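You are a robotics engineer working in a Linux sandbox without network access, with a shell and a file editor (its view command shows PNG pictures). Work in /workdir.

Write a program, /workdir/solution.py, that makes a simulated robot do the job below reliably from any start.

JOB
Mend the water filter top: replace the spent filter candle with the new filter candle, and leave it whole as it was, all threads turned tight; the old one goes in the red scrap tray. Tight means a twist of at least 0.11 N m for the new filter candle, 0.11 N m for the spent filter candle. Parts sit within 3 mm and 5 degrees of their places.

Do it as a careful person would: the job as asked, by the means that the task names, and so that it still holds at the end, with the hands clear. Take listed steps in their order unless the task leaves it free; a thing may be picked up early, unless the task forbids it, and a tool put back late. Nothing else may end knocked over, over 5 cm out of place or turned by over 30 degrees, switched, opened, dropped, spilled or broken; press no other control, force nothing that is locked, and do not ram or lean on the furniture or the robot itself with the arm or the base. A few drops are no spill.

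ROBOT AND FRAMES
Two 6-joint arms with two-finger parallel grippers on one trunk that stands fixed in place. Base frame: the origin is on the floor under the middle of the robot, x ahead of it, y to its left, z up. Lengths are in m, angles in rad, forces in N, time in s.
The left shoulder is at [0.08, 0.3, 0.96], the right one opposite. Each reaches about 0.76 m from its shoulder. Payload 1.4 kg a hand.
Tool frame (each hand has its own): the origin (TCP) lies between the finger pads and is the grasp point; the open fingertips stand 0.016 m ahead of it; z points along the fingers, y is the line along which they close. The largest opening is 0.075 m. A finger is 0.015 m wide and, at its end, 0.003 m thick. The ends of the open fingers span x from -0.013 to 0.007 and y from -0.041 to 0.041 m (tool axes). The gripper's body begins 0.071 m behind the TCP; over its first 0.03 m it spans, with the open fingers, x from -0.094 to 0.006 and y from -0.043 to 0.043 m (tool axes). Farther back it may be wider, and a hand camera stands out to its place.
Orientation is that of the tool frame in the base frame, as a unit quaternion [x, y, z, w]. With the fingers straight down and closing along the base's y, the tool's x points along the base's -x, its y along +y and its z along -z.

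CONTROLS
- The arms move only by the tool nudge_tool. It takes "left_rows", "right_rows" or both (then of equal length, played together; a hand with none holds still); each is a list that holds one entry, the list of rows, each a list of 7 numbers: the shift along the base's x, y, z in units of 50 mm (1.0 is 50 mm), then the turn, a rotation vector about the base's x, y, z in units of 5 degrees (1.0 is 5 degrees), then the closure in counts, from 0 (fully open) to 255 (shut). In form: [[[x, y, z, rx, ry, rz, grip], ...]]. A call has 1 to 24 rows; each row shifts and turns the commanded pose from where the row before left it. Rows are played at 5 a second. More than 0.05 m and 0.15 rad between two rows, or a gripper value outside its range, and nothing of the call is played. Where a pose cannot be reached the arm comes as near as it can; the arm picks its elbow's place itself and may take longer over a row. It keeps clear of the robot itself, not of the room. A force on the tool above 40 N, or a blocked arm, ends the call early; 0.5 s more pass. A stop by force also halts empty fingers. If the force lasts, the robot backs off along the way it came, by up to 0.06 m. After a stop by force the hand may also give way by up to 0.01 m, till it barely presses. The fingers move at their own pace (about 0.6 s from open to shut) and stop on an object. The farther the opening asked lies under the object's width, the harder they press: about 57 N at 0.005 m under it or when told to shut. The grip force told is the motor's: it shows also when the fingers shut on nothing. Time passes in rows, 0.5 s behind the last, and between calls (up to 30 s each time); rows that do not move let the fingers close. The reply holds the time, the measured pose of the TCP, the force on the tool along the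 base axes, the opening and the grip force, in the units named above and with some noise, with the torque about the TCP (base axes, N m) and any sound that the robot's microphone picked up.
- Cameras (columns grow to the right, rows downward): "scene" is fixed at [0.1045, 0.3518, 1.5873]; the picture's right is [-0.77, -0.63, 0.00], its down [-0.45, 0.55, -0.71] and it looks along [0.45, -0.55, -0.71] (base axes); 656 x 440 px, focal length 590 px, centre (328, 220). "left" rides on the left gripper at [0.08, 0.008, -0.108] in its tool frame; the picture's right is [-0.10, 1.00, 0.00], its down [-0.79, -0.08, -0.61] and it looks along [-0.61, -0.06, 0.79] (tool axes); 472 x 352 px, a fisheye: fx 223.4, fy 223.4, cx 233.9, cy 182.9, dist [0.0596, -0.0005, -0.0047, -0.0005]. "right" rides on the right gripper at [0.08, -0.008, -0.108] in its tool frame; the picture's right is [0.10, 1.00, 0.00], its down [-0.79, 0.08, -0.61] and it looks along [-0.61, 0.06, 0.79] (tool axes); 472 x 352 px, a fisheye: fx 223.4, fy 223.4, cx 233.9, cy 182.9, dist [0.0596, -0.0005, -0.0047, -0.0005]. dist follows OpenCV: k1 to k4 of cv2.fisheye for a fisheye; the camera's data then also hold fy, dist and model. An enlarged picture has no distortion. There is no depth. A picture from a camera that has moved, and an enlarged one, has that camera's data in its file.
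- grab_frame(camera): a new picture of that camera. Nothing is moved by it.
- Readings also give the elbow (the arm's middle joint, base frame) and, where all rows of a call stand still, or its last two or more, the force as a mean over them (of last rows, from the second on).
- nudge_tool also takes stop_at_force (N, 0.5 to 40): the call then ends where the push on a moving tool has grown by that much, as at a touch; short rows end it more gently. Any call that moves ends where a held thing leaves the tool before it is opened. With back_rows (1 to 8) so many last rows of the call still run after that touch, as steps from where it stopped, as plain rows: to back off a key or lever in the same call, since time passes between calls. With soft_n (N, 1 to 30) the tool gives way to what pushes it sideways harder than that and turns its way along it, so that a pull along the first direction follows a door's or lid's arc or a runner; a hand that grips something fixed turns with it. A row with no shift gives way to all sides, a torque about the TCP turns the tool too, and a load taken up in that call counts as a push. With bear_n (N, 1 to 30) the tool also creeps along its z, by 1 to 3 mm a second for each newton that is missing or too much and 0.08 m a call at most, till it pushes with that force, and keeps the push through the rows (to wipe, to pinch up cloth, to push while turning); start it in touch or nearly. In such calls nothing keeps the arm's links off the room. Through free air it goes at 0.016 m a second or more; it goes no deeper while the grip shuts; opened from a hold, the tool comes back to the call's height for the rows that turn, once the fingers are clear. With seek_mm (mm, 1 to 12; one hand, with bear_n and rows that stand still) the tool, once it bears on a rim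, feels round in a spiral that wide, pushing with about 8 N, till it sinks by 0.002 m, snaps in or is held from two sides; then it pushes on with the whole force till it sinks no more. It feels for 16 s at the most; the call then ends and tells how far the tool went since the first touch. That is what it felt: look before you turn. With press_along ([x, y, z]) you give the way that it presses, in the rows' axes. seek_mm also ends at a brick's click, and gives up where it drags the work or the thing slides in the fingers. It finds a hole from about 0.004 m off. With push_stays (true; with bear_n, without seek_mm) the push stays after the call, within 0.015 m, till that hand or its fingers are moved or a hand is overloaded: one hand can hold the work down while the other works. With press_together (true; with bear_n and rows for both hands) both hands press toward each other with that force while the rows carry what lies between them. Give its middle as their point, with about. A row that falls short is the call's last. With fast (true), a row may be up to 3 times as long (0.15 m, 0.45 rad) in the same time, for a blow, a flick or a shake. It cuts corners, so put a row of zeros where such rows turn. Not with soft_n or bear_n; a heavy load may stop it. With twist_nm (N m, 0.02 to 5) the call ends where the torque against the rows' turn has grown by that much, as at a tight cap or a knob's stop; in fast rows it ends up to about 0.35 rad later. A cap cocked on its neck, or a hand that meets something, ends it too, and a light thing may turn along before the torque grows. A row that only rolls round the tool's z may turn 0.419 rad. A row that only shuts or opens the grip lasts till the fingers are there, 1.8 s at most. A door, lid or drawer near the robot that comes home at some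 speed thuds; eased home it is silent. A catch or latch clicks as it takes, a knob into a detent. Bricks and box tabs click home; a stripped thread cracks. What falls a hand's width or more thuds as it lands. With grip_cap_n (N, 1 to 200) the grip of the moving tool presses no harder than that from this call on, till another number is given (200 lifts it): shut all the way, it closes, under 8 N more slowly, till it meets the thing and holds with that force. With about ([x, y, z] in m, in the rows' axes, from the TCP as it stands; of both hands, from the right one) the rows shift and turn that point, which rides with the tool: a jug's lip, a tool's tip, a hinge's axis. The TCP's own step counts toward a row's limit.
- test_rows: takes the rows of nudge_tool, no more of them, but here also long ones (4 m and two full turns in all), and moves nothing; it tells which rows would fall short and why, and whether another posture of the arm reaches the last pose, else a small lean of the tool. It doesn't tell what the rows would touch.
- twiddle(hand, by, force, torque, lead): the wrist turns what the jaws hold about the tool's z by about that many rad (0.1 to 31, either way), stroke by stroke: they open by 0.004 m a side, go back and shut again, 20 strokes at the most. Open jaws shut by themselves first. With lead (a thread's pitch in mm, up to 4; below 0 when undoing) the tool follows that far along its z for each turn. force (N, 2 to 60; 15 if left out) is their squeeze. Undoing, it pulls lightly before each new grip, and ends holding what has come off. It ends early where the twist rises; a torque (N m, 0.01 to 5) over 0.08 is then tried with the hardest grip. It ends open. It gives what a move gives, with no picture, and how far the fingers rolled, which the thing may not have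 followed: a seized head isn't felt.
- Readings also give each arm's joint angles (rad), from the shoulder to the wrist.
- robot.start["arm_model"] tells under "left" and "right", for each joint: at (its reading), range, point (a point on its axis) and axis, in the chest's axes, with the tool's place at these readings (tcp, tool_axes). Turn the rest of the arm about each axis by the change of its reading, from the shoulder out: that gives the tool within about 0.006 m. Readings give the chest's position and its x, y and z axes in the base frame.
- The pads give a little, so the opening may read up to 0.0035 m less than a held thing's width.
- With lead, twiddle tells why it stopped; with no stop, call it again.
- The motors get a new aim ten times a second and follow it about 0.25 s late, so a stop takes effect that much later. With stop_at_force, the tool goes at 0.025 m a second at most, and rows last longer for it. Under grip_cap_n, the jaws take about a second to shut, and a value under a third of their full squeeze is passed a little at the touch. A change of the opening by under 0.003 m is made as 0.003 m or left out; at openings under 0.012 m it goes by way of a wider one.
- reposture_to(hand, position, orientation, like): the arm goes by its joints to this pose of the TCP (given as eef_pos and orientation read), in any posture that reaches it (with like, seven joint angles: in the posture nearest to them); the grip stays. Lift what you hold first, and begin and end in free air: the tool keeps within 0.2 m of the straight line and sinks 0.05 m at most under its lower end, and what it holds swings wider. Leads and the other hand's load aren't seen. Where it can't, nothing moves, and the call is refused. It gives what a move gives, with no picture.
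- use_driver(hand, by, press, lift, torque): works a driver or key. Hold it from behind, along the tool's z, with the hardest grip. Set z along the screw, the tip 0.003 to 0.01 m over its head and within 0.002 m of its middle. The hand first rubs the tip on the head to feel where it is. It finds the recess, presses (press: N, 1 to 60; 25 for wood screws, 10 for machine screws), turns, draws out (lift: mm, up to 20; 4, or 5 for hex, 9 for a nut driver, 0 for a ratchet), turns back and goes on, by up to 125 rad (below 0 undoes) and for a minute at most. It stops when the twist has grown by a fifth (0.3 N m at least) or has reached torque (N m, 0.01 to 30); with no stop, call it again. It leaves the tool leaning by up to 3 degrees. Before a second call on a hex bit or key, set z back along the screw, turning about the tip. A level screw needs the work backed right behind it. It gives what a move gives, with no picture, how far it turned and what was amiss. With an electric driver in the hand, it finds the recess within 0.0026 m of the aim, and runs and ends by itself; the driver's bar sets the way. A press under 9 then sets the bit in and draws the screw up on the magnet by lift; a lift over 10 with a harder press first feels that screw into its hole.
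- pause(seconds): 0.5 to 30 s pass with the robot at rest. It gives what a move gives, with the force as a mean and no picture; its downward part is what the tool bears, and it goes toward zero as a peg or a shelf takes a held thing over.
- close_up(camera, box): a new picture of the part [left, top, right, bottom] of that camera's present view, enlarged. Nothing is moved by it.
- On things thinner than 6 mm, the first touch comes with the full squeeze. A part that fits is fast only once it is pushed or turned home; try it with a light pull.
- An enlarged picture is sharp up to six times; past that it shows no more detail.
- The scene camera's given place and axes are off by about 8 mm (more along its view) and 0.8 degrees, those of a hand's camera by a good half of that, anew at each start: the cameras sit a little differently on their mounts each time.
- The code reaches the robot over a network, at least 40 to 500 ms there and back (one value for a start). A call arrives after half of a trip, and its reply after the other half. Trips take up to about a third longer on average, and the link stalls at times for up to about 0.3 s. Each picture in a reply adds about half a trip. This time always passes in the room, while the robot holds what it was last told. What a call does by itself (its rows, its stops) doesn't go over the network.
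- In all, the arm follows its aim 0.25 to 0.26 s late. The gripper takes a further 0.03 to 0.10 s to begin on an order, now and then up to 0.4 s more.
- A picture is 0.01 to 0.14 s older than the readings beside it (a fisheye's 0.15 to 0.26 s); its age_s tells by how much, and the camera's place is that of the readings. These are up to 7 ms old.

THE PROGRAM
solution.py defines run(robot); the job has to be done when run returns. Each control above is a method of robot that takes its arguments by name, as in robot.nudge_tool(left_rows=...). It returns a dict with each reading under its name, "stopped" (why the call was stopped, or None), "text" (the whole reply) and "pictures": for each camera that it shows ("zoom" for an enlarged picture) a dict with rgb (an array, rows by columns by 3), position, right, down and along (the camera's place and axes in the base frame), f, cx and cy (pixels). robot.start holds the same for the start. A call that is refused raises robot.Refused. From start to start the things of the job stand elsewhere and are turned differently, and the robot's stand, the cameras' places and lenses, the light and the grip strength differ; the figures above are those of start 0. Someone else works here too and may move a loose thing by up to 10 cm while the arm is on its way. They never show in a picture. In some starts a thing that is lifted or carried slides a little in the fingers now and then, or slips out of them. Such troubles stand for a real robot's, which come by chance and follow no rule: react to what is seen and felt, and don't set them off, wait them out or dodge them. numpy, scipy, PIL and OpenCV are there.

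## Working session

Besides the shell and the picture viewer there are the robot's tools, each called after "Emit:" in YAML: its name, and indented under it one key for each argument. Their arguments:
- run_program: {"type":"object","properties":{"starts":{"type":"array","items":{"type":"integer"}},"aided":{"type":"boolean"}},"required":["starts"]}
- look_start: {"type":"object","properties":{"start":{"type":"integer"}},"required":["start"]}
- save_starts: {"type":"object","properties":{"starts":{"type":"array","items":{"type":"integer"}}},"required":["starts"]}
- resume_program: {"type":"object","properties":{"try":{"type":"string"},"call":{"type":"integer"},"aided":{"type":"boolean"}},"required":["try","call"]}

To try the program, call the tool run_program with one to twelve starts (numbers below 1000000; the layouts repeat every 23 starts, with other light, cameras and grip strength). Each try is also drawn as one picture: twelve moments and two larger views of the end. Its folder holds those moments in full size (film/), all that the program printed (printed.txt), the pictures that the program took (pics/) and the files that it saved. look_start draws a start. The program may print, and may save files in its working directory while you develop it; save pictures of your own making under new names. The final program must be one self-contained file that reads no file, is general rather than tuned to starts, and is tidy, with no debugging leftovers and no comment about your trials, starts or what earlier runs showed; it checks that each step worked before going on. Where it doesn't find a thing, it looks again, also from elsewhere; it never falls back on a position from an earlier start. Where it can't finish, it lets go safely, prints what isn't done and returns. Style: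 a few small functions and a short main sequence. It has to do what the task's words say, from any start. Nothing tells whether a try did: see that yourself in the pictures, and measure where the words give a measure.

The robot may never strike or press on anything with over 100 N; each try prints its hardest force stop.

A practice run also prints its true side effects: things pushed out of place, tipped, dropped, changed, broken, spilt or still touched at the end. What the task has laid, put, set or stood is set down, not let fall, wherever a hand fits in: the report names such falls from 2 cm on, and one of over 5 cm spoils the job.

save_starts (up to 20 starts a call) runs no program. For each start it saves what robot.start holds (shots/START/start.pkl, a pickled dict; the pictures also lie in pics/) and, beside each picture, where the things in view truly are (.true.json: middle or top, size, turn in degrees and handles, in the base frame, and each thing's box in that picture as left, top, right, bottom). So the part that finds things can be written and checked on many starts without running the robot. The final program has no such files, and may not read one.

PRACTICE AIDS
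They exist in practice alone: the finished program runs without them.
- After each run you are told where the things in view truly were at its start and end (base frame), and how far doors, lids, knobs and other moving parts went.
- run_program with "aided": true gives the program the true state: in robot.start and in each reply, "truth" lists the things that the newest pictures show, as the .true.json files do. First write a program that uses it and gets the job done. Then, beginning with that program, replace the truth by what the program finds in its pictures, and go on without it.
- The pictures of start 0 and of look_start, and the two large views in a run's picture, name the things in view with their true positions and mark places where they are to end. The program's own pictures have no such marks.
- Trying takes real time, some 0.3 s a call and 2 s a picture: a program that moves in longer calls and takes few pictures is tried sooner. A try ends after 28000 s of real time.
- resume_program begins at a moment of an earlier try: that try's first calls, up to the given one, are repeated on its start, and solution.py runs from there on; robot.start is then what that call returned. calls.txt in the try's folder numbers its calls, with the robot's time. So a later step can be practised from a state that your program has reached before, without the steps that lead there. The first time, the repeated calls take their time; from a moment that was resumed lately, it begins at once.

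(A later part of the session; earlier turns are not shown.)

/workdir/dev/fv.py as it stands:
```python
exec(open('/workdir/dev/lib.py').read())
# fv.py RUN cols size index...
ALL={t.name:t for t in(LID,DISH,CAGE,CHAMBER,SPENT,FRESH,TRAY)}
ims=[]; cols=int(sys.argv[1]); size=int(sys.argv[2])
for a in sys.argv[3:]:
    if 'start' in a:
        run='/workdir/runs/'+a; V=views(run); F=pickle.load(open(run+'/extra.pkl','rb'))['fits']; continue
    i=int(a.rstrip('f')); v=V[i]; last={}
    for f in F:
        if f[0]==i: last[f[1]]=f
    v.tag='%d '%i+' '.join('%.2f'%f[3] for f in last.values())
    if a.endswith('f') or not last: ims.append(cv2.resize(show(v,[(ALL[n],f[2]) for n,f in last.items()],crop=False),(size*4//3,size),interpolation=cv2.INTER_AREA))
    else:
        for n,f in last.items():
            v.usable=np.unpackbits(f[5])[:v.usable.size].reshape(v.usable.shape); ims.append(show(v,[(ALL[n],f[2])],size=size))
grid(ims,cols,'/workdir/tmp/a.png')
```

```bash
cd /workdir; c() { sed -E 's/ +/ /g; s/\[ /[/g; s/ \]/]/g; s/\. / /g; s/\.\]/]/g; s/-0 /0 /g'; }; for s in 46 47 49 50 51 52 53 54 55 56 57; do echo "== $s"; grep -hE "(tighten.take.find|check_candle.find|tighten.take.pick) SEE" runs/015_start$s/dev.txt | awk '{printf "%s:%s:%s ",$1,substr($3,length($3)-3),$7}'; echo;  grep -hE "put_back.find SEE" runs/015_start$s/dev.txt | awk '{printf "%s:%s ",$1,$6}' | cut -c1-200; echo; done; python3 dev/fv.py 4 380 015_start50 $(grep -hE "(tighten.take.find|check_candle.find) SEE" runs/015_start50/dev.txt | awk '{print $1}' | uniq | head -4) 015_start46 $(grep -hE "put_back.find SEE" runs/015_start46/dev.txt | awk '{print $1"f"}' | uniq | head -4) 015_start57 $(grep -hE "(check_candle.find) SEE" runs/015_start57/dev.txt | awk '{print $1}' | uniq | head -2)  015_start56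 $(grep -hE "put_back.find SEE" runs/015_start56/dev.txt | awk '{print $1}' | uniq | head -2)
```

```text
== 46
251:find:0.60 251:find:0.60 255:find:0.65 255:find:0.65 259:find:0.70 275:pick:0.65 351:find:0.41 351:find:0.43 355:find:0.56 355:find:0.56 359:find:0.69 
469:0.15 469:0.28 473:0.29 473:0.27 477:0.00 477:0.42 481:0.00 481:0.35 512:0.21 512:0.28 516:0.30 516:0.30 520:0.00 520:0.42 524:0.00 524:0.36 559:0.17 559:0.30 563:0.30 563:0.28 567:0.00 567:0.45 57

== 47
335:find:0.53 335:find:0.53 339:find:0.78 351:pick:0.64 429:find:0.57 429:find:0.57 433:find:0.61 433:find:0.61 437:find:0.64 437:find:0.64 441:find:0.41 441:find:0.41 445:find:0.59 445:find:0.59 449:find:0.71 
573:0.39 573:0.30 577:0.32 577:0.39 581:0.59 581:0.30 585:0.00 585:0.37 614:0.44 614:0.32 618:0.28 618:0.33 622:0.54 622:0.73 663:0.63 663:0.63 667:0.60 667:0.60 671:0.79 

== 49
261:find:0.65 261:find:0.65 265:find:0.60 265:find:0.60 269:find:0.66 286:pick:0.63 354:find:0.57 354:find:0.57 358:find:0.66 

== 50
240:find:0.61 240:find:0.61 244:find:0.57 244:find:0.57 248:find:0.67 268:find:0.61 268:find:0.61 272:find:0.55 272:find:0.55 276:find:0.72 289:pick:0.59 356:find:0.58 356:find:0.58 360:find:0.49 360:find:0.49 364:find:0.56 364:find:0.56 368:find:0.44 368:find:0.44 372:find:0.53 372:find:0.53 376:find:0.54 376:find:0.54 380:find:0.58 380:find:0.58 384:find:0.42 384:find:0.42 388:find:0.59 388:find:0.59 392:find:0.55 392:find:0.55 396:find:0.62 396:find:0.62 400:find:0.42 400:find:0.42 

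== 51
243:find:0.56 243:find:0.56 247:find:0.70 259:pick:0.64 335:find:0.60 335:find:0.60 339:find:0.67 
471:0.43 471:0.36 475:0.27 475:0.35 479:0.00 479:0.47 483:0.41 483:0.48 514:0.46 514:0.33 518:0.27 518:0.32 522:0.22 522:0.43 526:0.46 526:0.50 559:0.29 559:0.35 563:0.28 563:0.35 567:0.20 567:0.43 57

== 52
252:find:0.62 252:find:0.62 256:find:0.59 256:find:0.59 260:find:0.72 276:pick:0.63 353:find:0.52 353:find:0.52 357:find:0.55 357:find:0.55 361:find:0.68 381:find:0.56 381:find:0.56 385:find:0.58 385:find:0.58 389:find:0.68 
604:0.48 604:0.35 608:0.33 608:0.39 612:0.32 612:0.62 616:0.53 616:0.39 646:0.52 646:0.34 650:0.30 650:0.46 654:0.26 654:0.59 658:0.47 658:0.36 688:0.53 688:0.53 692:0.30 692:0.43 696:0.27 696:0.57 70

== 53
251:find:0.62 251:find:0.62 255:find:0.77 269:pick:0.61 343:find:0.62 343:find:0.62 347:find:0.67 
441:0.39 441:0.36 445:0.21 445:0.28 449:0.63 449:0.31 453:0.00 453:0.49 487:0.44 487:0.32 491:0.25 491:0.32 495:0.22 495:0.31 499:0.00 499:0.42 533:0.43 533:0.43 537:0.25 537:0.28 541:0.59 541:0.67 60

== 54
270:find:0.53 270:find:0.53 274:find:0.72 286:pick:0.63 359:find:0.53 359:find:0.53 363:find:0.63 363:find:0.63 367:find:0.72 
473:0.48 473:0.48 477:0.33 477:0.40 481:0.15 481:0.57 485:0.60 485:0.34 519:0.54 519:0.24 523:0.35 523:0.42 527:0.00 527:0.55 531:0.33 531:0.30 564:0.50 564:0.23 568:0.35 568:0.39 572:0.18 572:0.57 57

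== 55
282:find:0.46 282:find:0.46 286:find:0.64 286:find:0.64 290:find:0.70 303:pick:0.68 387:find:0.39 387:find:0.48 391:find:0.69 411:find:0.34 411:find:0.40 415:find:0.69 
552:0.48 552:0.36 556:0.23 556:0.46 560:0.00 560:0.53 564:0.24 564:0.41 593:0.45 593:0.30 597:0.30 597:0.42 601:0.00 601:0.43 605:0.23 605:0.41 636:0.46 636:0.28 640:0.29 640:0.45 644:0.25 644:0.51 64

== 56
244:find:0.61 244:find:0.61 248:find:0.73 260:pick:0.59 331:find:0.54 331:find:0.54 335:find:0.69 
389:0.46 389:0.31 393:0.20 393:0.32 397:0.27 397:0.33 401:0.00 401:0.39 430:0.47 430:0.47 434:0.23 434:0.37 438:0.00 438:0.33 442:0.00 442:0.47 471:0.45 471:0.30 475:0.25 475:0.36 479:0.17 479:0.37 48

== 57
280:find:0.61 280:find:0.61 284:find:0.66 296:pick:0.56 369:find:0.54 369:find:0.54 373:find:0.61 373:find:0.61 377:find:0.61 377:find:0.61 381:find:0.42 381:find:0.42 385:find:0.57 385:find:0.57 389:find:0.69 409:find:0.56 409:find:0.56 413:find:0.69 
```

View /workdir/tmp/a.png

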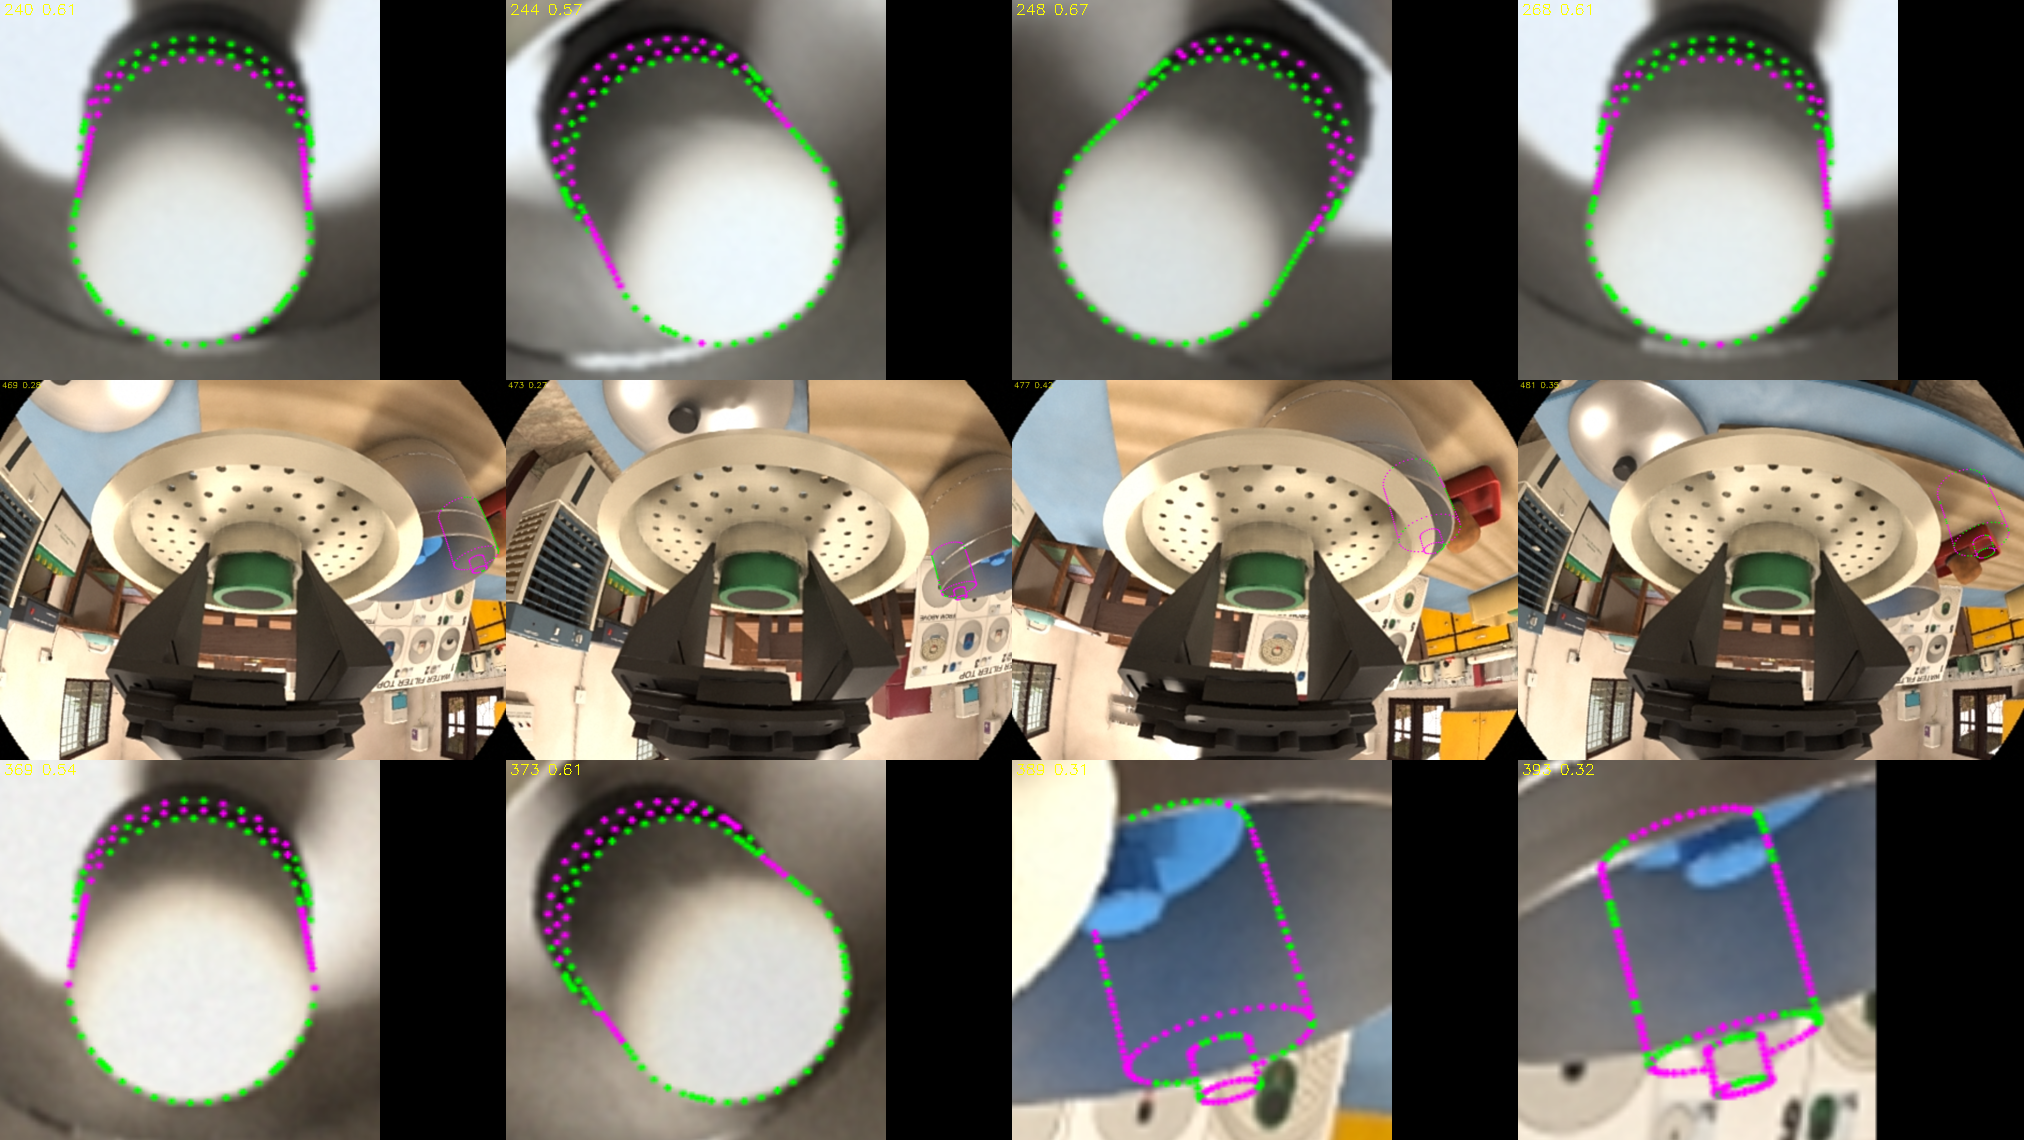

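```bash
cd /workdir && ls && wc -l src/* && cat src/a_geom* src/b_arm*
```

```text
__pycache__
dev
mont.py
pics
runs
shots
solution.py
src
src_011
src_012
src_015
src_old
start0
tmp
   65 src/a_geom.py
  186 src/b_arm.py
  177 src/c_vision.py
  184 src/d_parts.py
  446 src/e_job.py
 1058 total
import cv2
import numpy as np
from scipy.linalg import block_diag
from scipy.ndimage import map_coordinates
from scipy.optimize import least_squares
from scipy.spatial.transform import Rotation

DEG = np.pi / 180
UP = np.array([0.0, 0.0, 1.0])


class Trouble(Exception):
    """A step did not work."""


# ---------------------------------------------------------------- poses (4 x 4)

def pose(at=(0, 0, 0), turn=(0, 0, 0)):
    T = np.eye(4)
    T[:3, :3] = cv2.Rodrigues(np.array(turn, float))[0]
    T[:3, 3] = at
    return T


def turn_of(T):
    return Rotation.from_matrix(T[:3, :3]).as_rotvec()


def inv(T):
    return np.linalg.inv(T)


def apply(T, points):
    return np.asarray(points) @ T[:3, :3].T + T[:3, 3]


def norm(v):
    return np.linalg.norm(v, axis=-1)


def unit(v):
    return v / (norm(v)[..., None] + 1e-12)


def step(A, B):
    """Shift and turn, in the outer axes, that lead from pose A to pose B."""
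    return np.r_[B[:3, 3] - A[:3, 3], turn_of(B @ inv(A))]


def stepped(T, by):
    """T shifted and turned about its own origin, in the outer axes."""
    out = pose(turn=np.r_[by, 0, 0, 0][3:6]) @ T
    out[:3, 3] = T[:3, 3] + by[:3]
    return out


def raised(T, height):
    return stepped(T, height * UP)


def pointing(at, heading, lean=0.0):
    """Fingers down with the camera behind them, then leant forward along the heading."""
    return pose(at, heading * UP) @ pose(turn=(0, np.pi - lean, 0))


# ---------------------------------------------------------------- arms

JOINTS = [0, 1, 3, 4, 5, 6]
FRICTION = np.array([0.27, 0.85, 0.8, 0.5, 0.55, 0.4]) * DEG  # how far each joint trails its aim
STIFFNESS = np.array([80, 80, 80, 10, 10, 10])  # N m a radian
MARGIN = 0.025  # aims keep this far from the joints' limits, and targets twice as far
OPEN = 0.075
IN_FRONT = np.array([0.5, 0, 0.747])  # where the search for the work board begins
WAITING = np.array([0.3, 0.3, 1.02])  # where the left hand waits, and the right one opposite


def parts_of(way, pace):
    """Fractions that cut a way into rows of at most `pace` times the longest row."""
    count = int(max(norm(way[:3]) / 0.05, norm(way[3:]) / 0.15) / pace) + 1
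    return np.arange(1, count + 1) / count


class Arm:
    """One arm, moved in the frame of the work board (origin in the middle of its top)."""

    def __init__(self, robot, side, readings):
        self.robot, self.side, self.readings = robot, side, readings
        self.mirror = np.array([1, 1 if side == "left" else -1, 1])
        model = robot.start["arm_model"][side]
        chest = np.array(robot.start["chest position"])
        self.rest = np.array(model["at"])[JOINTS]
        self.low, self.high = np.array(model["range"])[JOINTS].T + [[2 * MARGIN], [-2 * MARGIN]]
        self.low[2] = 0.42  # the elbow is straight at about 0.15
        self.pivots = np.array(model["point"])[JOINTS] + chest
        self.axes = unit(np.array(model["axis"])[JOINTS])
        tool = Rotation.from_matrix(np.transpose(model["tool_axes"])).as_rotvec()
        self.tool = pose(model["tcp"] + chest, tool)
        self.errors = np.r_[np.zeros(6), -IN_FRONT]  # six joint offsets, then the shift from base to board
        self.doubt = np.diag(np.r_[np.array([4, 0.7, 0.7, 4, 3, 4]) * DEG, 0.2, 0.2, 0.02] ** 2)
        self.mount = self.told_mount(robot.start["pictures"][side])
        self.mount[:3, 3] = self.mirror * (0.08, 0.008, -0.108)
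        self.command = self.read_pose()
        self.target, self.way = self.joints(), np.zeros(6)  # where each joint should be, and which way it last ran
        self.sag, self.friction = np.zeros(6), FRICTION
        self.grip = 0.0
        self.load, self.hold = None, None  # the part in the hand, and the tool's pose in that part's frame

    def read(self, name):
        return np.array(self.readings[f"{self.side}_{name}"])

    def read_pose(self):
        return pose(self.read("eef_pos"), Rotation.from_quat(self.read("orientation")).as_rotvec())

    def told_mount(self, picture):
        axes = np.transpose([picture["right"], picture["down"], picture["along"]])
        return inv(self.read_pose()) @ pose(picture["position"], Rotation.from_matrix(axes).as_rotvec())

    def joints(self):
        return self.read("joint angles")[JOINTS]

    def gap(self):
        return float(self.read("finger_gap"))

    def chain(self, q):
        """Tool pose and Jacobian at the joint angles q."""
        T, axes, pivots = np.eye(4), [], []
        for axis, pivot, angle in zip(self.axes, self.pivots, q - self.rest):
            axes.append(T[:3, :3] @ axis)
            pivots.append(apply(T, pivot))
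            joint = pose(turn=axis * angle)
            joint[:3, 3] = pivot - apply(joint, pivot)
            T = T @ joint
        T = T @ self.tool
        return T, np.c_[np.cross(axes, T[:3, 3] - pivots), axes].T

    def placed(self, q, errors=None):
        """Where the tool truly is at the joint readings q."""
        errors = self.errors if errors is None else errors
        return pose(errors[6:]) @ self.chain(q + errors[:6])[0]

    def where(self, errors=None):
        q = self.joints()
        return self.placed(q, errors) @ inv(self.chain(q)[0]) @ self.read_pose()

    def solve(self, goal, q):
        """Joint readings that bring the tool nearest to the goal, and the room left to their limits."""
        goal = pose(-self.errors[6:]) @ goal
        weights = np.repeat([10.0, 1.0], 3)
        low, high = self.low, self.high
        for _ in range(30):
            T, jacobian = self.chain(q + self.errors[:6])
            miss, jacobian = weights * step(T, goal), weights[:, None] * jacobian
            if norm(miss) < 2e-4:
                return q, min((q - low).min(), (high - q).min())
            for _ in range(2):
                change = np.linalg.solve(jacobian.T @ jacobian + 1e-3 * np.eye(6), jacobian.T @ miss)
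                jacobian = jacobian * ~((q <= low) & (change < 0) | (q >= high) & (change > 0))
            q = np.clip(q + change * min(1, 0.4 / (abs(change).max() + 1e-9)), low, high)
        return q, -norm(miss)

    def room(self, *goals):
        """The least room to the joint limits over these poses; below zero if one is out of reach."""
        return min(self.solve(goal, self.rest)[1] for goal in goals)

    def swing(self, goal):
        """Poses on the way to a goal by the joints, for large turns."""
        return [self.placed(q) for q in np.linspace(self.target, self.solve(goal, self.rest)[0], 6)[1:]]

    def home(self):
        return pointing(self.mirror * WAITING + self.errors[6:], 0)

    def carried(self):
        """The pose of the part in the hand."""
        return self.where() @ inv(self.hold)

    def shoulder(self):
        return self.pivots[0][:2] + self.errors[6:8]

    def heading(self, point):
        """Direction from the shoulder to a point."""
        x, y = point[:2] - self.shoulder()
        return np.arctan2(y, x)

    def aims(self, goals, pace, press):
        """Commanded poses, one a row, along straight lines through the goals, pressing down with that force."""
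        here, turned_at, aims = self.placed(self.target), self.joints(), [self.command]
        for goal in goals:
            way = step(here, goal)
            for part in parts_of(way, 0.8 * pace):
                self.target = self.solve(stepped(here, way * part), self.target)[0]
                runs = abs(self.target - turned_at) > 0.0012
                self.way = np.where(runs, np.sign(self.target - turned_at), self.way)
                turned_at = np.where(runs, self.target, turned_at)
                lead = self.sag + self.way * self.friction - press * self.chain(self.target)[1][2] / STIFFNESS
                row = step(aims[-1], self.chain(np.clip(self.target + lead, self.low - MARGIN, self.high + MARGIN))[0])
                aims += [stepped(aims[-1], row * share) for share in parts_of(row, 0.98)]
            here = goal
        return aims[1:] + aims[-1:]

    def rows(self, aims):
        rows = []
        for before, aim in zip([self.command] + aims, aims):
            way = step(before, aim)
            rows.append([*map(float, way / np.repeat([0.05, 5 * DEG], 3)), self.grip])
        return rows

    def call(self, control, **arguments):
        reply = getattr(self.robot, control)(**arguments)
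        self.readings.update(reply)
        return reply

    def play(self, aims, **options):
        for first in range(0, len(aims), 24):
            batch = aims[first:first + 24]
            reply = self.call("nudge_tool", **{f"{self.side}_rows": [self.rows(batch)]}, **options)
            if reply["stopped"] or "out of reach" in reply["text"]:
                self.command, self.target = self.read_pose(), self.joints()
                raise Trouble(reply["stopped"] or "a pose is out of reach")
            self.command = batch[-1]

    def push(self, *goals, pace=1.2, press=0):
        """Go through the goals; the soft joints give way to whatever the hand meets."""
        self.play(self.aims(goals, pace, press))

    def move(self, *goals, pace=1.2, within=1.0):
        """Go through free air, learn what the joints trail by and correct till the readings are that close."""
        for _ in range(7):
            self.push(*goals, pace=pace)
            short = self.target - self.joints()
            self.sag = np.clip(self.sag + 0.5 * short, -3 * DEG, 3 * DEG)
            self.friction = np.clip(self.friction + 0.2 * short * self.way, FRICTION / 2, FRICTION * 2.5)
            goals = goals[-1:]
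            if norm(step(self.where(), goals[0]) * [1, 1, 0.4, 0.03, 0.03, 0.03]) < within:
                break

    def relax(self):
        """Stop pressing on anything: aim at where the joints are."""
        self.target, self.way = self.joints(), np.zeros(6)
        self.push(self.placed(self.target))

    def jaws(self, opening):
        self.grip = float(np.clip(255 * (1 - opening / OPEN), 0, 255))
        self.play([self.command], grip_cap_n=30)

    def look(self, hide=True):
        self.call("pause", seconds=0.5)  # a picture is older than the readings beside it
        picture = self.robot.grab_frame(camera=self.side)["pictures"][self.side]
        view = View(picture, self.where() @ self.mount)
        return hide_hand(view, self) if hide else view
```

```bash
cd /workdir && cat src/c_vision*
```

```text
# ---------------------------------------------------------------- pictures

class View:
    """A hand camera's picture with the camera's pose."""

    def __init__(self, picture, camera):
        self.camera = camera
        self.rgb = np.asarray(picture["rgb"])
        self.focus, self.centre = picture["f"], np.array([picture["cx"], picture["cy"]])
        self.lens = np.poly1d([c for k in picture["dist"][::-1] for c in (k, 0)] + [1, 0])
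        self.smooth = cv2.GaussianBlur(self.rgb.astype(np.float32), (0, 0), 0.6)
        self.usable = np.ones(self.rgb.shape[:2], np.uint8)
        v, u = np.indices(self.usable.shape)
        self.usable[np.hypot(u - self.centre[0], v - self.centre[1]) > 1.1 * self.focus] = 0
        self.usable[[0, 1, -2, -1]] = self.usable[:, [0, 1, -2, -1]] = 0

    def pixels(self, points):
        """Project points given in the camera's frame."""
        off_axis = norm(points[..., :2])[..., None] + 1e-12
        angle = np.minimum(np.arctan2(off_axis, points[..., 2:]), 1.6)
        return self.centre + self.focus * self.lens(angle) * points[..., :2] / off_axis

    def rays(self, pixels):
        """Directions, in the board's frame, that pixels look along."""
        flat = (np.asarray(pixels, float) - self.centre) / self.focus
        angles = np.linspace(0, 1.6, 400)
        angle = np.interp(norm(flat), self.lens(angles), angles)[..., None]
        return np.concatenate([np.sin(angle) * unit(flat), np.cos(angle)], -1) @ self.camera[:3, :3].T

    def on_level(self, pixels, height):
        rays = self.rays(pixels)
        return self.camera[:3, 3] + rays * ((height - self.camera[2, 3]) / np.minimum(rays[..., 2:], -0.05))

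    def sample(self, pixels):
        flat = pixels.reshape(-1, pixels.shape[-2], 2).astype(np.float32)
        return cv2.remap(self.smooth, flat, None, cv2.INTER_LINEAR, None, cv2.BORDER_REPLICATE).reshape(*pixels.shape[:-1], 3)

    def sees(self, pixels):
        return map_coordinates(self.usable, [pixels[..., 1], pixels[..., 0]], order=0) > 0

    def cover(self, corners):
        """Leave out the pixels within a polygon."""
        corners = [corners.round().astype(np.int32)]
        cv2.fillPoly(self.usable, corners, 0)
        cv2.polylines(self.usable, corners, True, 0, 6)

    def across(self, points, along):
        """Pixels of edge points (camera's frame) and the picture's directions across the edge."""
        pixels = self.pixels(points)
        along = unit(self.pixels(points + 1e-4 * along) - pixels)
        return pixels, along[..., ::-1] * [1, -1]

    def edges(self, pixels, across, contrast, reach):
        """The strongest step of the expected kind within `reach` pixels of each point."""
        offsets = np.arange(-reach - 1.5, reach + 1.6, 0.5)
        colours = self.sample(pixels[:, None] + offsets[:, None] * across[:, None])
        strength = strength_of(colours[:, 4:], colours[:, :-4], contrast[:, None])
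        offsets, index = offsets[2:-2], np.arange(len(pixels))
        best = np.argmax((strength * (1 - 0.4 * (offsets / reach) ** 2))[:, 1:-1], 1) + 1
        left, peak, right = (strength[index, best + k] for k in (-1, 0, 1))
        shift = offsets[best] + np.clip(0.25 * (left - right) / np.minimum(left - 2 * peak + right, -1e-6), -0.7, 0.7)
        found = pixels + shift[:, None] * across
        return found, (peak > 0.025) & (abs(shift) <= reach) & self.sees(found)


def tint(rgb):
    """Brightness, blue against yellow and green against red; light and shade change only the first."""
    logs = np.log(rgb + 12)
    return logs @ np.array([[0.15, -0.5, -1], [0.15, -0.5, 1], [0.15, 1, 0]], np.float32)


def strength_of(left, right, contrast):
    """The size of a step of colour, weighted by how well it agrees with the expected contrast."""
    agreement = (unit(tint(left) - tint(right)) * contrast).sum(-1) + 0.3 * ~contrast.any(-1)
    return norm(left - right) / np.sqrt(60 * (left + right + 60).sum(-1)) * np.clip(0.35 + agreement, 0, 1)


def polyline(corners, contrast, count):
    """Edge samples, each a row of place, direction and the contrast of its left to its right."""
    parts = (np.arange(count)[:, None] + 0.5) / count
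    return np.vstack([np.c_[a + parts * (b - a), np.tile(np.r_[unit(b - a), contrast], (count, 1))]
                      for a, b in zip(corners, corners[1:])])


def fit(view, outline, place, doubt, reaches):
    """Pull an outline onto the picture's edges.

    place(x) is the thing's pose in the camera's frame, where x has the mean zero and the
    covariance `doubt`; outline(eye) gives its edge samples as seen from a point of its frame.
    Returns x, its covariance and the share of the outline that lies on edges.
    """
    x, prior, share = np.zeros(len(doubt)), np.linalg.cholesky(inv(doubt)).T, 0.0
    for reach in reaches:
        T = place(x)
        samples = outline(inv(T)[:3, 3])
        pixels, across = view.across(apply(T, samples[:, :3]), samples[:, 3:6] @ T[:3, :3].T)
        found, good = view.edges(pixels, across, samples[:, 6:], reach)
        if good.sum() < 8:
            return x, doubt, 0.0
        slack = max(0.5, reach / 5)

        def misses(x):
            return ((view.pixels(apply(place(x), samples[good, :3])) - found[good]) * across[good]).sum(1)

        def cost(x):
            miss = misses(x) / slack
            return np.r_[np.sign(miss) * np.sqrt(np.log1p(miss ** 2)), prior @ x]

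        result = least_squares(cost, x, x_scale=np.sqrt(np.diag(doubt)), max_nfev=12)
        x = result.x
        share = (abs(misses(x)) < 1).sum() / max(view.sees(pixels).sum(), 30)
    return x, inv(result.jac.T @ result.jac), share


# ---------------------------------------------------------------- calibration

FINGER_Z = np.array([16.3, 12.3, 6.3, 0.3, -9.7, -19.7, -29.7]) / 1000
FINGER_BACK_X = np.array([-4.7, -8.3, -13.8, -18.6, -24.8, -31.6, -37.9]) / 1000
FINGER_THICK = np.array([2.6, 3.4, 4.4, 5.5, 7.2, 11.2, 15.4]) / 1000
FINGER_FRONT_X = 0.0063


def finger_corners(gap):
    """Both fingers' outlines in the tool's frame, as the hand's camera sees them."""
    inner = np.c_[FINGER_BACK_X, np.full(7, gap / 2), FINGER_Z]
    outer = np.c_[np.full(7, FINGER_FRONT_X), gap / 2 + FINGER_THICK, FINGER_Z]
    finger = np.vstack([inner[::-1], [FINGER_FRONT_X, gap / 2, FINGER_Z[0]], outer])
    return finger, finger[::-1] * [1, -1, 1]


def hide_hand(view, arm):
    """Leave out the pixels that the hand itself covers."""
    for finger, side in zip(finger_corners(arm.gap()), (1, -1)):
        root = [[FINGER_FRONT_X, side * (arm.gap() / 2 + 0.036), -0.071], [-0.065, side * arm.gap() / 2, -0.071]]
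        view.cover(view.pixels(apply(inv(arm.mount), np.vstack([finger, root[::side]]))))
    body = np.linspace([-0.06, -0.08, -0.06], [-0.06, 0.08, -0.06], 9)
    view.cover(np.vstack([view.pixels(apply(inv(arm.mount), body)), [[420, 270], [420, 360], [50, 360], [50, 270]]]))
    return view


def calibrate_mount(arm, view):
    """Find the camera's place on the hand from where it shows the fingers."""
    samples = np.vstack([polyline(finger, (1, 0, 0), 3) for finger in finger_corners(arm.gap())])
    x, _, share = fit(view, lambda eye: samples, lambda x: inv(pose(x) @ arm.mount),
                      np.eye(3) * 0.005 ** 2, (16, 10, 6, 3, 2))
    if share > 0.7:
        arm.mount = pose(x) @ arm.mount
    return share > 0.7


def find_board(arm, view):
    """Rough calibration: try many places of the board against the blue top around it."""
    rng = np.random.default_rng(0)
    samples = BOARD.outline(UP)[::2]
    outward = np.cross(samples[:, 3:6], UP)
    mean, spread = np.zeros(6), np.r_[np.minimum(np.sqrt(np.diag(arm.doubt)[6:]), [0.1, 0.15, 0.004]), 0.05, 0.05, 0.06]
    for width in (0.04, 0.03, 0.025, 0.02, 0.015, 0.012):
        tries = mean + spread * rng.standard_normal((2500, 6))
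        turns = Rotation.from_rotvec(tries[:, 3:]).as_matrix() @ view.camera[:3, :3]
        inside, outside = (view.pixels((samples[:, :3] + k * width * outward - tries[:, None, :3] - view.camera[:3, 3]) @ turns)
                           for k in (-1, 1))
        change = np.clip(tint(view.sample(outside)) - tint(view.sample(inside)), -0.5, 0.5)[..., 1]
        best = tries[np.argsort(-(change * view.sees(inside) * view.sees(outside)).sum(1))[:40]]
        mean, spread = best.mean(0), best.std(0) * 1.2
    goal = stepped(view.camera, mean) @ inv(arm.mount)
    arm.errors[3:6] += np.linalg.solve(arm.chain(arm.joints())[1][3:, 3:], mean[3:])
    arm.errors[6:] += step(arm.where(), goal)[:3]


def calibrate_joints(arm, view):
    """Improve the joint offsets and the board's place from the board's edges."""
    play = np.diag(np.repeat([0.002, 0.35 * DEG], 3) ** 2)
    x, doubt, share = fit(view, BOARD.outline, lambda x: inv(stepped(arm.where(arm.errors + x[:9]), x[9:]) @ arm.mount),
                          block_diag(arm.doubt, play), (14, 8, 4, 2, 2))
    if share > 0.5:
        arm.errors, arm.doubt = arm.errors + x[:9], doubt[:9, :9]
    return share > 0.5
```

```bash
cd /workdir && cat src/d_parts*
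```

```text
# ---------------------------------------------------------------- the things

BLACK, WHITE, STEEL, CREAM = (-1, 0, 0), (0.9, 0.4, 0), (0, 0, 0), (0.9, 0, 0.4)
GREEN, BLUE, BROWN, RED, WOOD = (-0.3, 0, 0.9), (0, 1, 0), (0, -0.7, -0.7), (-0.3, 0, -0.95), (0, -1, 0)
PAD = pose((0.002, 0, -0.008))  # the tool's pose from the middle of the pads


def cross2(u, v):
    return u[..., 0] * v[..., 1] - u[..., 1] * v[..., 0]


def grip_at(height, lean):
    """The tool's pose in a part's frame, with the pads at that height (mm) and the fingers leant (degrees)."""
    return pointing(height / 1000 * UP, 0, lean * DEG) @ PAD


class Box:
    """A rectangular thing with its origin below the middle of its top, which lies at `height`."""

    def __init__(self, name, size, height, colour):
        self.name, self.size, self.height, self.colour = name, np.array(size), height, colour
        self.radius, self.least = norm(self.size[:2]) / 2, 0.6

    def outline(self, eye):
        corners = np.array([[1, 1, 0], [-1, 1, 0], [-1, -1, 0], [1, -1, 0], [1, 1, 0]]) * self.size / 2
        sides = []
        for a, b in zip(corners, corners[1:]):
            level = (self.height - self.size[2] * ((eye - (a + b) / 2) @ (a + b) > 0)) * UP
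            sides.append(polyline([a + level, b + level], self.colour, 40))
        return np.vstack(sides)


class Part:
    """A round part. Its profile runs from the middle of its foot, the origin, to the middle of its
    top: radius and height in mm, and the colour of the face that begins there. `seat` is its height
    in the chamber, `entry` the height over that at which it is lined up, `width` its width at the grip."""

    def __init__(self, name, profile, grip=None, width=0, seat=0, entry=0, least=0.65):
        self.name, self.grip, self.least = name, grip, least
        self.width, self.seat, self.entry = width / 1000, seat / 1000, entry / 1000
        self.corners = np.array([corner[:2] for corner in profile]) / 1000
        self.colours = np.array([corner[2] for corner in profile[:-1]], float)
        self.radius, self.height = self.corners.max(0)

    def hides(self, points, eye):
        """Which of the points lie behind the part."""
        ray = points[:, None] + np.geomspace(0.002, 0.2, 14)[:, None] * unit(eye - points)[:, None]
        ray = np.dstack([norm(ray[..., :2]), ray[..., 2]])[:, :, None]
        a, b, c, d = ray[:, :-1], ray[:, 1:], self.corners[:-1], self.corners[1:]
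        return ((cross2(b - a, c - a) * cross2(b - a, d - a) < 0)
                & (cross2(d - c, a - c) * cross2(d - c, b - c) < 0)).any((1, 2))

    def outline(self, eye):
        """Samples of the edges that show from the eye: rims, creases and flanks."""
        away, toward = norm(eye[:2]) + 1e-9, np.arctan2(eye[1], eye[0])
        slopes = unit(np.diff(self.corners, axis=0))
        level = cross2([0, eye[2]] - self.corners[:-1], slopes)
        samples = []
        for k, (corner, slope, colour) in enumerate(zip(self.corners, slopes, self.colours)):
            if slope[1] * away > abs(level[k]):
                spread = np.arccos(-level[k] / (slope[1] * away))
                ends = self.corners[k:k + 2]
                for side in (1, -1):
                    flank = [circle(*end, toward + side * spread) for end in ends[::side]]
                    samples.append(polyline(flank, colour, int(norm(ends[1] - ends[0]) / 0.003) + 1))
            if k:
                angles = np.linspace(-np.pi, np.pi, int(20 + 700 * corner[0]), endpoint=False)
                before, after = (slopes[j, 1] * away * np.cos(angles) + level[j] > 0 for j in (k - 1, k))
                contrast = np.outer(after, colour) - np.outer(before, self.colours[k - 1])
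                rim = (before != after) & (cross2(slopes[k - 1], slope) > 0)
                crease = before & after & (contrast.any(1) | (slopes[k - 1] @ slope < 0.3))
                ring = np.c_[circle(*corner, toward + angles), circle(1, 0, toward + angles + np.pi / 2), unit(contrast)]
                samples.append(ring[rim | crease])
        samples = np.vstack(samples)
        return samples[~self.hides(samples[:, :3], eye)]


def circle(radius, height, angle):
    return np.stack(np.broadcast_arrays(radius * np.cos(angle), radius * np.sin(angle), height), -1)


def candle_of(name, colour, width):
    return Part(name, [(0, 0, BLACK), (5.8, 0, BLACK), (5.8, 9.3, BLACK), (28.5, 9.3, BLACK), (28.5, 16.7, BLACK),
                       (26.4, 16.7, colour), (26.4, 56.5, colour), (23.2, 64, colour), (12, 67.9, colour), (0, 69.1)],
                grip_at(53, 20), width, seat=13.5, entry=15)


BOARD = Box("work board", (0.34, 0.88, 0.012), 0, WOOD)
TRAY = Box("scrap tray", (0.15, 0.1, 0.025), 0.03, RED)
CHAMBER = Part("chamber", [(0, 0, STEEL), (84.6, 0, STEEL), (84.6, 121.7, STEEL), (83.6, 121.7, STEEL), (83.6, 11, STEEL),
                           (29, 11, BLACK), (29, 22.6, BLACK), (9.4, 22.6, (-1.5, 0, 0)), (0, 15)], least=0.45)
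LID = Part("lid", [(0, 0, STEEL), (92, 0, STEEL), (92, 8.6, STEEL), (45, 28, STEEL), (10.8, 31, BLACK),
                   (12.6, 36.6, BLACK), (12.6, 47.2, BLACK), (10, 49.8, BLACK), (0, 49.8)],
           grip_at(43.5, 30), width=25.3, seat=117, entry=14)
DISH = Part("strainer dish", [(0, 0, CREAM), (75, 0, CREAM), (80, 19, CREAM), (87.7, 19, CREAM), (87.7, 20.1, CREAM),
                              (76.5, 20.1, CREAM), (73, 1, CREAM), (25, 1, CREAM), (25, 19.5, CREAM), (23.3, 19.6, GREEN),
                              (23.3, 31, GREEN), (20.8, 35.8, GREEN), (16.5, 35.8, (-0.3, 0, 0)), (0, 35.8)],
            grip_at(17, 30), width=52.8, seat=105, entry=10)
CAGE = Part("candle cage", [(0, 0, BLUE), (33.6, 0, BLUE), (33.6, 78.1, BLUE), (10.7, 78.1, BLUE), (10.7, 94, BLUE), (0, 94)],
            grip_at(90, 30), width=20.8, seat=10, entry=28)
SPENT, FRESH = candle_of("spent candle", BROWN, 52), candle_of("new candle", WHITE, 50.7)


# ---------------------------------------------------------------- finding them

SAFE = 0.2  # a hand at this height clears everything on the board
RUN_UP = np.array([1.5, 0, 0, 0, 1.5, 1.5]) * DEG  # takes up the play of the unloaded joints the same way at each look


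def refine(view, thing, guess, doubt=None, reaches=(12, 8, 5, 3, 2)):
    """A thing's pose near a guess that is good to `doubt` (mm, degrees), and the share of its outline seen."""
    if doubt is None:
        plumb = abs(guess[2, :3])
        doubt = np.r_[5 - 2 * plumb, (1 + 9 * (plumb > 0.9)) * [1, 1, 0.01 if isinstance(thing, Part) else 1]]
    seen = inv(view.camera) @ guess
    x, _, share = fit(view, thing.outline, lambda x: seen @ pose(x[:3], x[3:]),
                      np.diag((doubt * np.repeat([0.001, DEG], 3)) ** 2), reaches)
    return guess @ pose(x[:3], x[3:]), share


def square(half, pitch):
    """Level shifts on a grid."""
    line = np.arange(-half, half + 1) * pitch
    return np.array([(x, y, 0) for x in line for y in line])


def search(view, thing, guesses):
    """Slide each guess over a small level square and refine those that meet the picture's edges best."""
    shifts, ranked = square(4, 0.005), []
    for guess in guesses:
        seen = inv(view.camera) @ guess
        samples = thing.outline(inv(seen)[:3, 3])
        samples = samples[::len(samples) // 60 + 1]
        points = apply(seen, samples[:, :3]) + (shifts @ view.camera[:3, :3])[:, None]
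        pixels, across = view.across(points, samples[:, 3:6] @ seen[:3, :3].T)
        strength = strength_of(view.sample(pixels + 2.5 * across), view.sample(pixels - 2.5 * across), samples[:, 6:])
        scores = (np.minimum(strength, 0.3) * view.sees(pixels)).mean(1)
        ranked.append((scores.max(), stepped(guess, shifts[scores.argmax()])))
    ranked.sort(key=lambda entry: -entry[0])
    return max((refine(view, thing, guess, reaches=(8, 5, 3, 2)) for _, guess in ranked[:5]), key=lambda found: found[1])


def hide_load(view, arm):
    """Leave out the pixels that the part in the hand covers."""
    if arm.load:
        points = np.vstack([circle(*corner, np.arange(36) * 10 * DEG) for corner in arm.load.corners])
        pixels = view.pixels(apply(inv(arm.hold @ arm.mount), points))
        view.cover(cv2.convexHull(pixels.astype(np.float32)))
    return view


def viewpoint(arm, point, turn=0.0):
    """A tool pose from which the camera sees a point well, past what the hand holds."""
    facing, level = arm.heading(point) + turn, clear_height(arm)
    for lean in np.arange(10, 60, 4) * DEG:
        if arm.load:
            foot = (-0.35 * lean, -0.06 - 1.4 * arm.load.radius, level - arm.hold[2, 3] - point[2])
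            goal = pose(point, facing * UP) @ pose(foot) @ arm.hold
        else:
            goal = pointing(point, facing, lean) @ pose((-0.01, 0, -max(0.13, (level - point[2]) / np.cos(lean))))
        if arm.room(goal) > 0.05:
            break
    return goal


def look_from(arm, goal):
    travel(arm, arm.placed(arm.solve(goal, arm.rest)[0] - RUN_UP))
    arm.move(goal)
    return hide_load(arm.look(), arm)


def find(arm, thing, guesses, confirm=True):
    """Look for a thing at its likely poses, then farther round them and from other places."""
    for aside in (0, 0, 0), (0, -0.12, 0), (0, 0.12, 0), (-0.12, 0, 0):
        aim = apply(guesses[0], thing.height * UP) + aside
        view = look_from(arm, viewpoint(arm, aim))
        for half in 0, 3:
            at, share = search(view, thing, [stepped(guess, shift) for guess in guesses for shift in square(half, 0.045)])
            if share > thing.least:
                far = norm(apply(at, thing.height * UP) - aim) > 0.05
                return find(arm, thing, [at], False) if far and confirm else at
    raise Trouble(f"the {thing.name} is not to be found")
```

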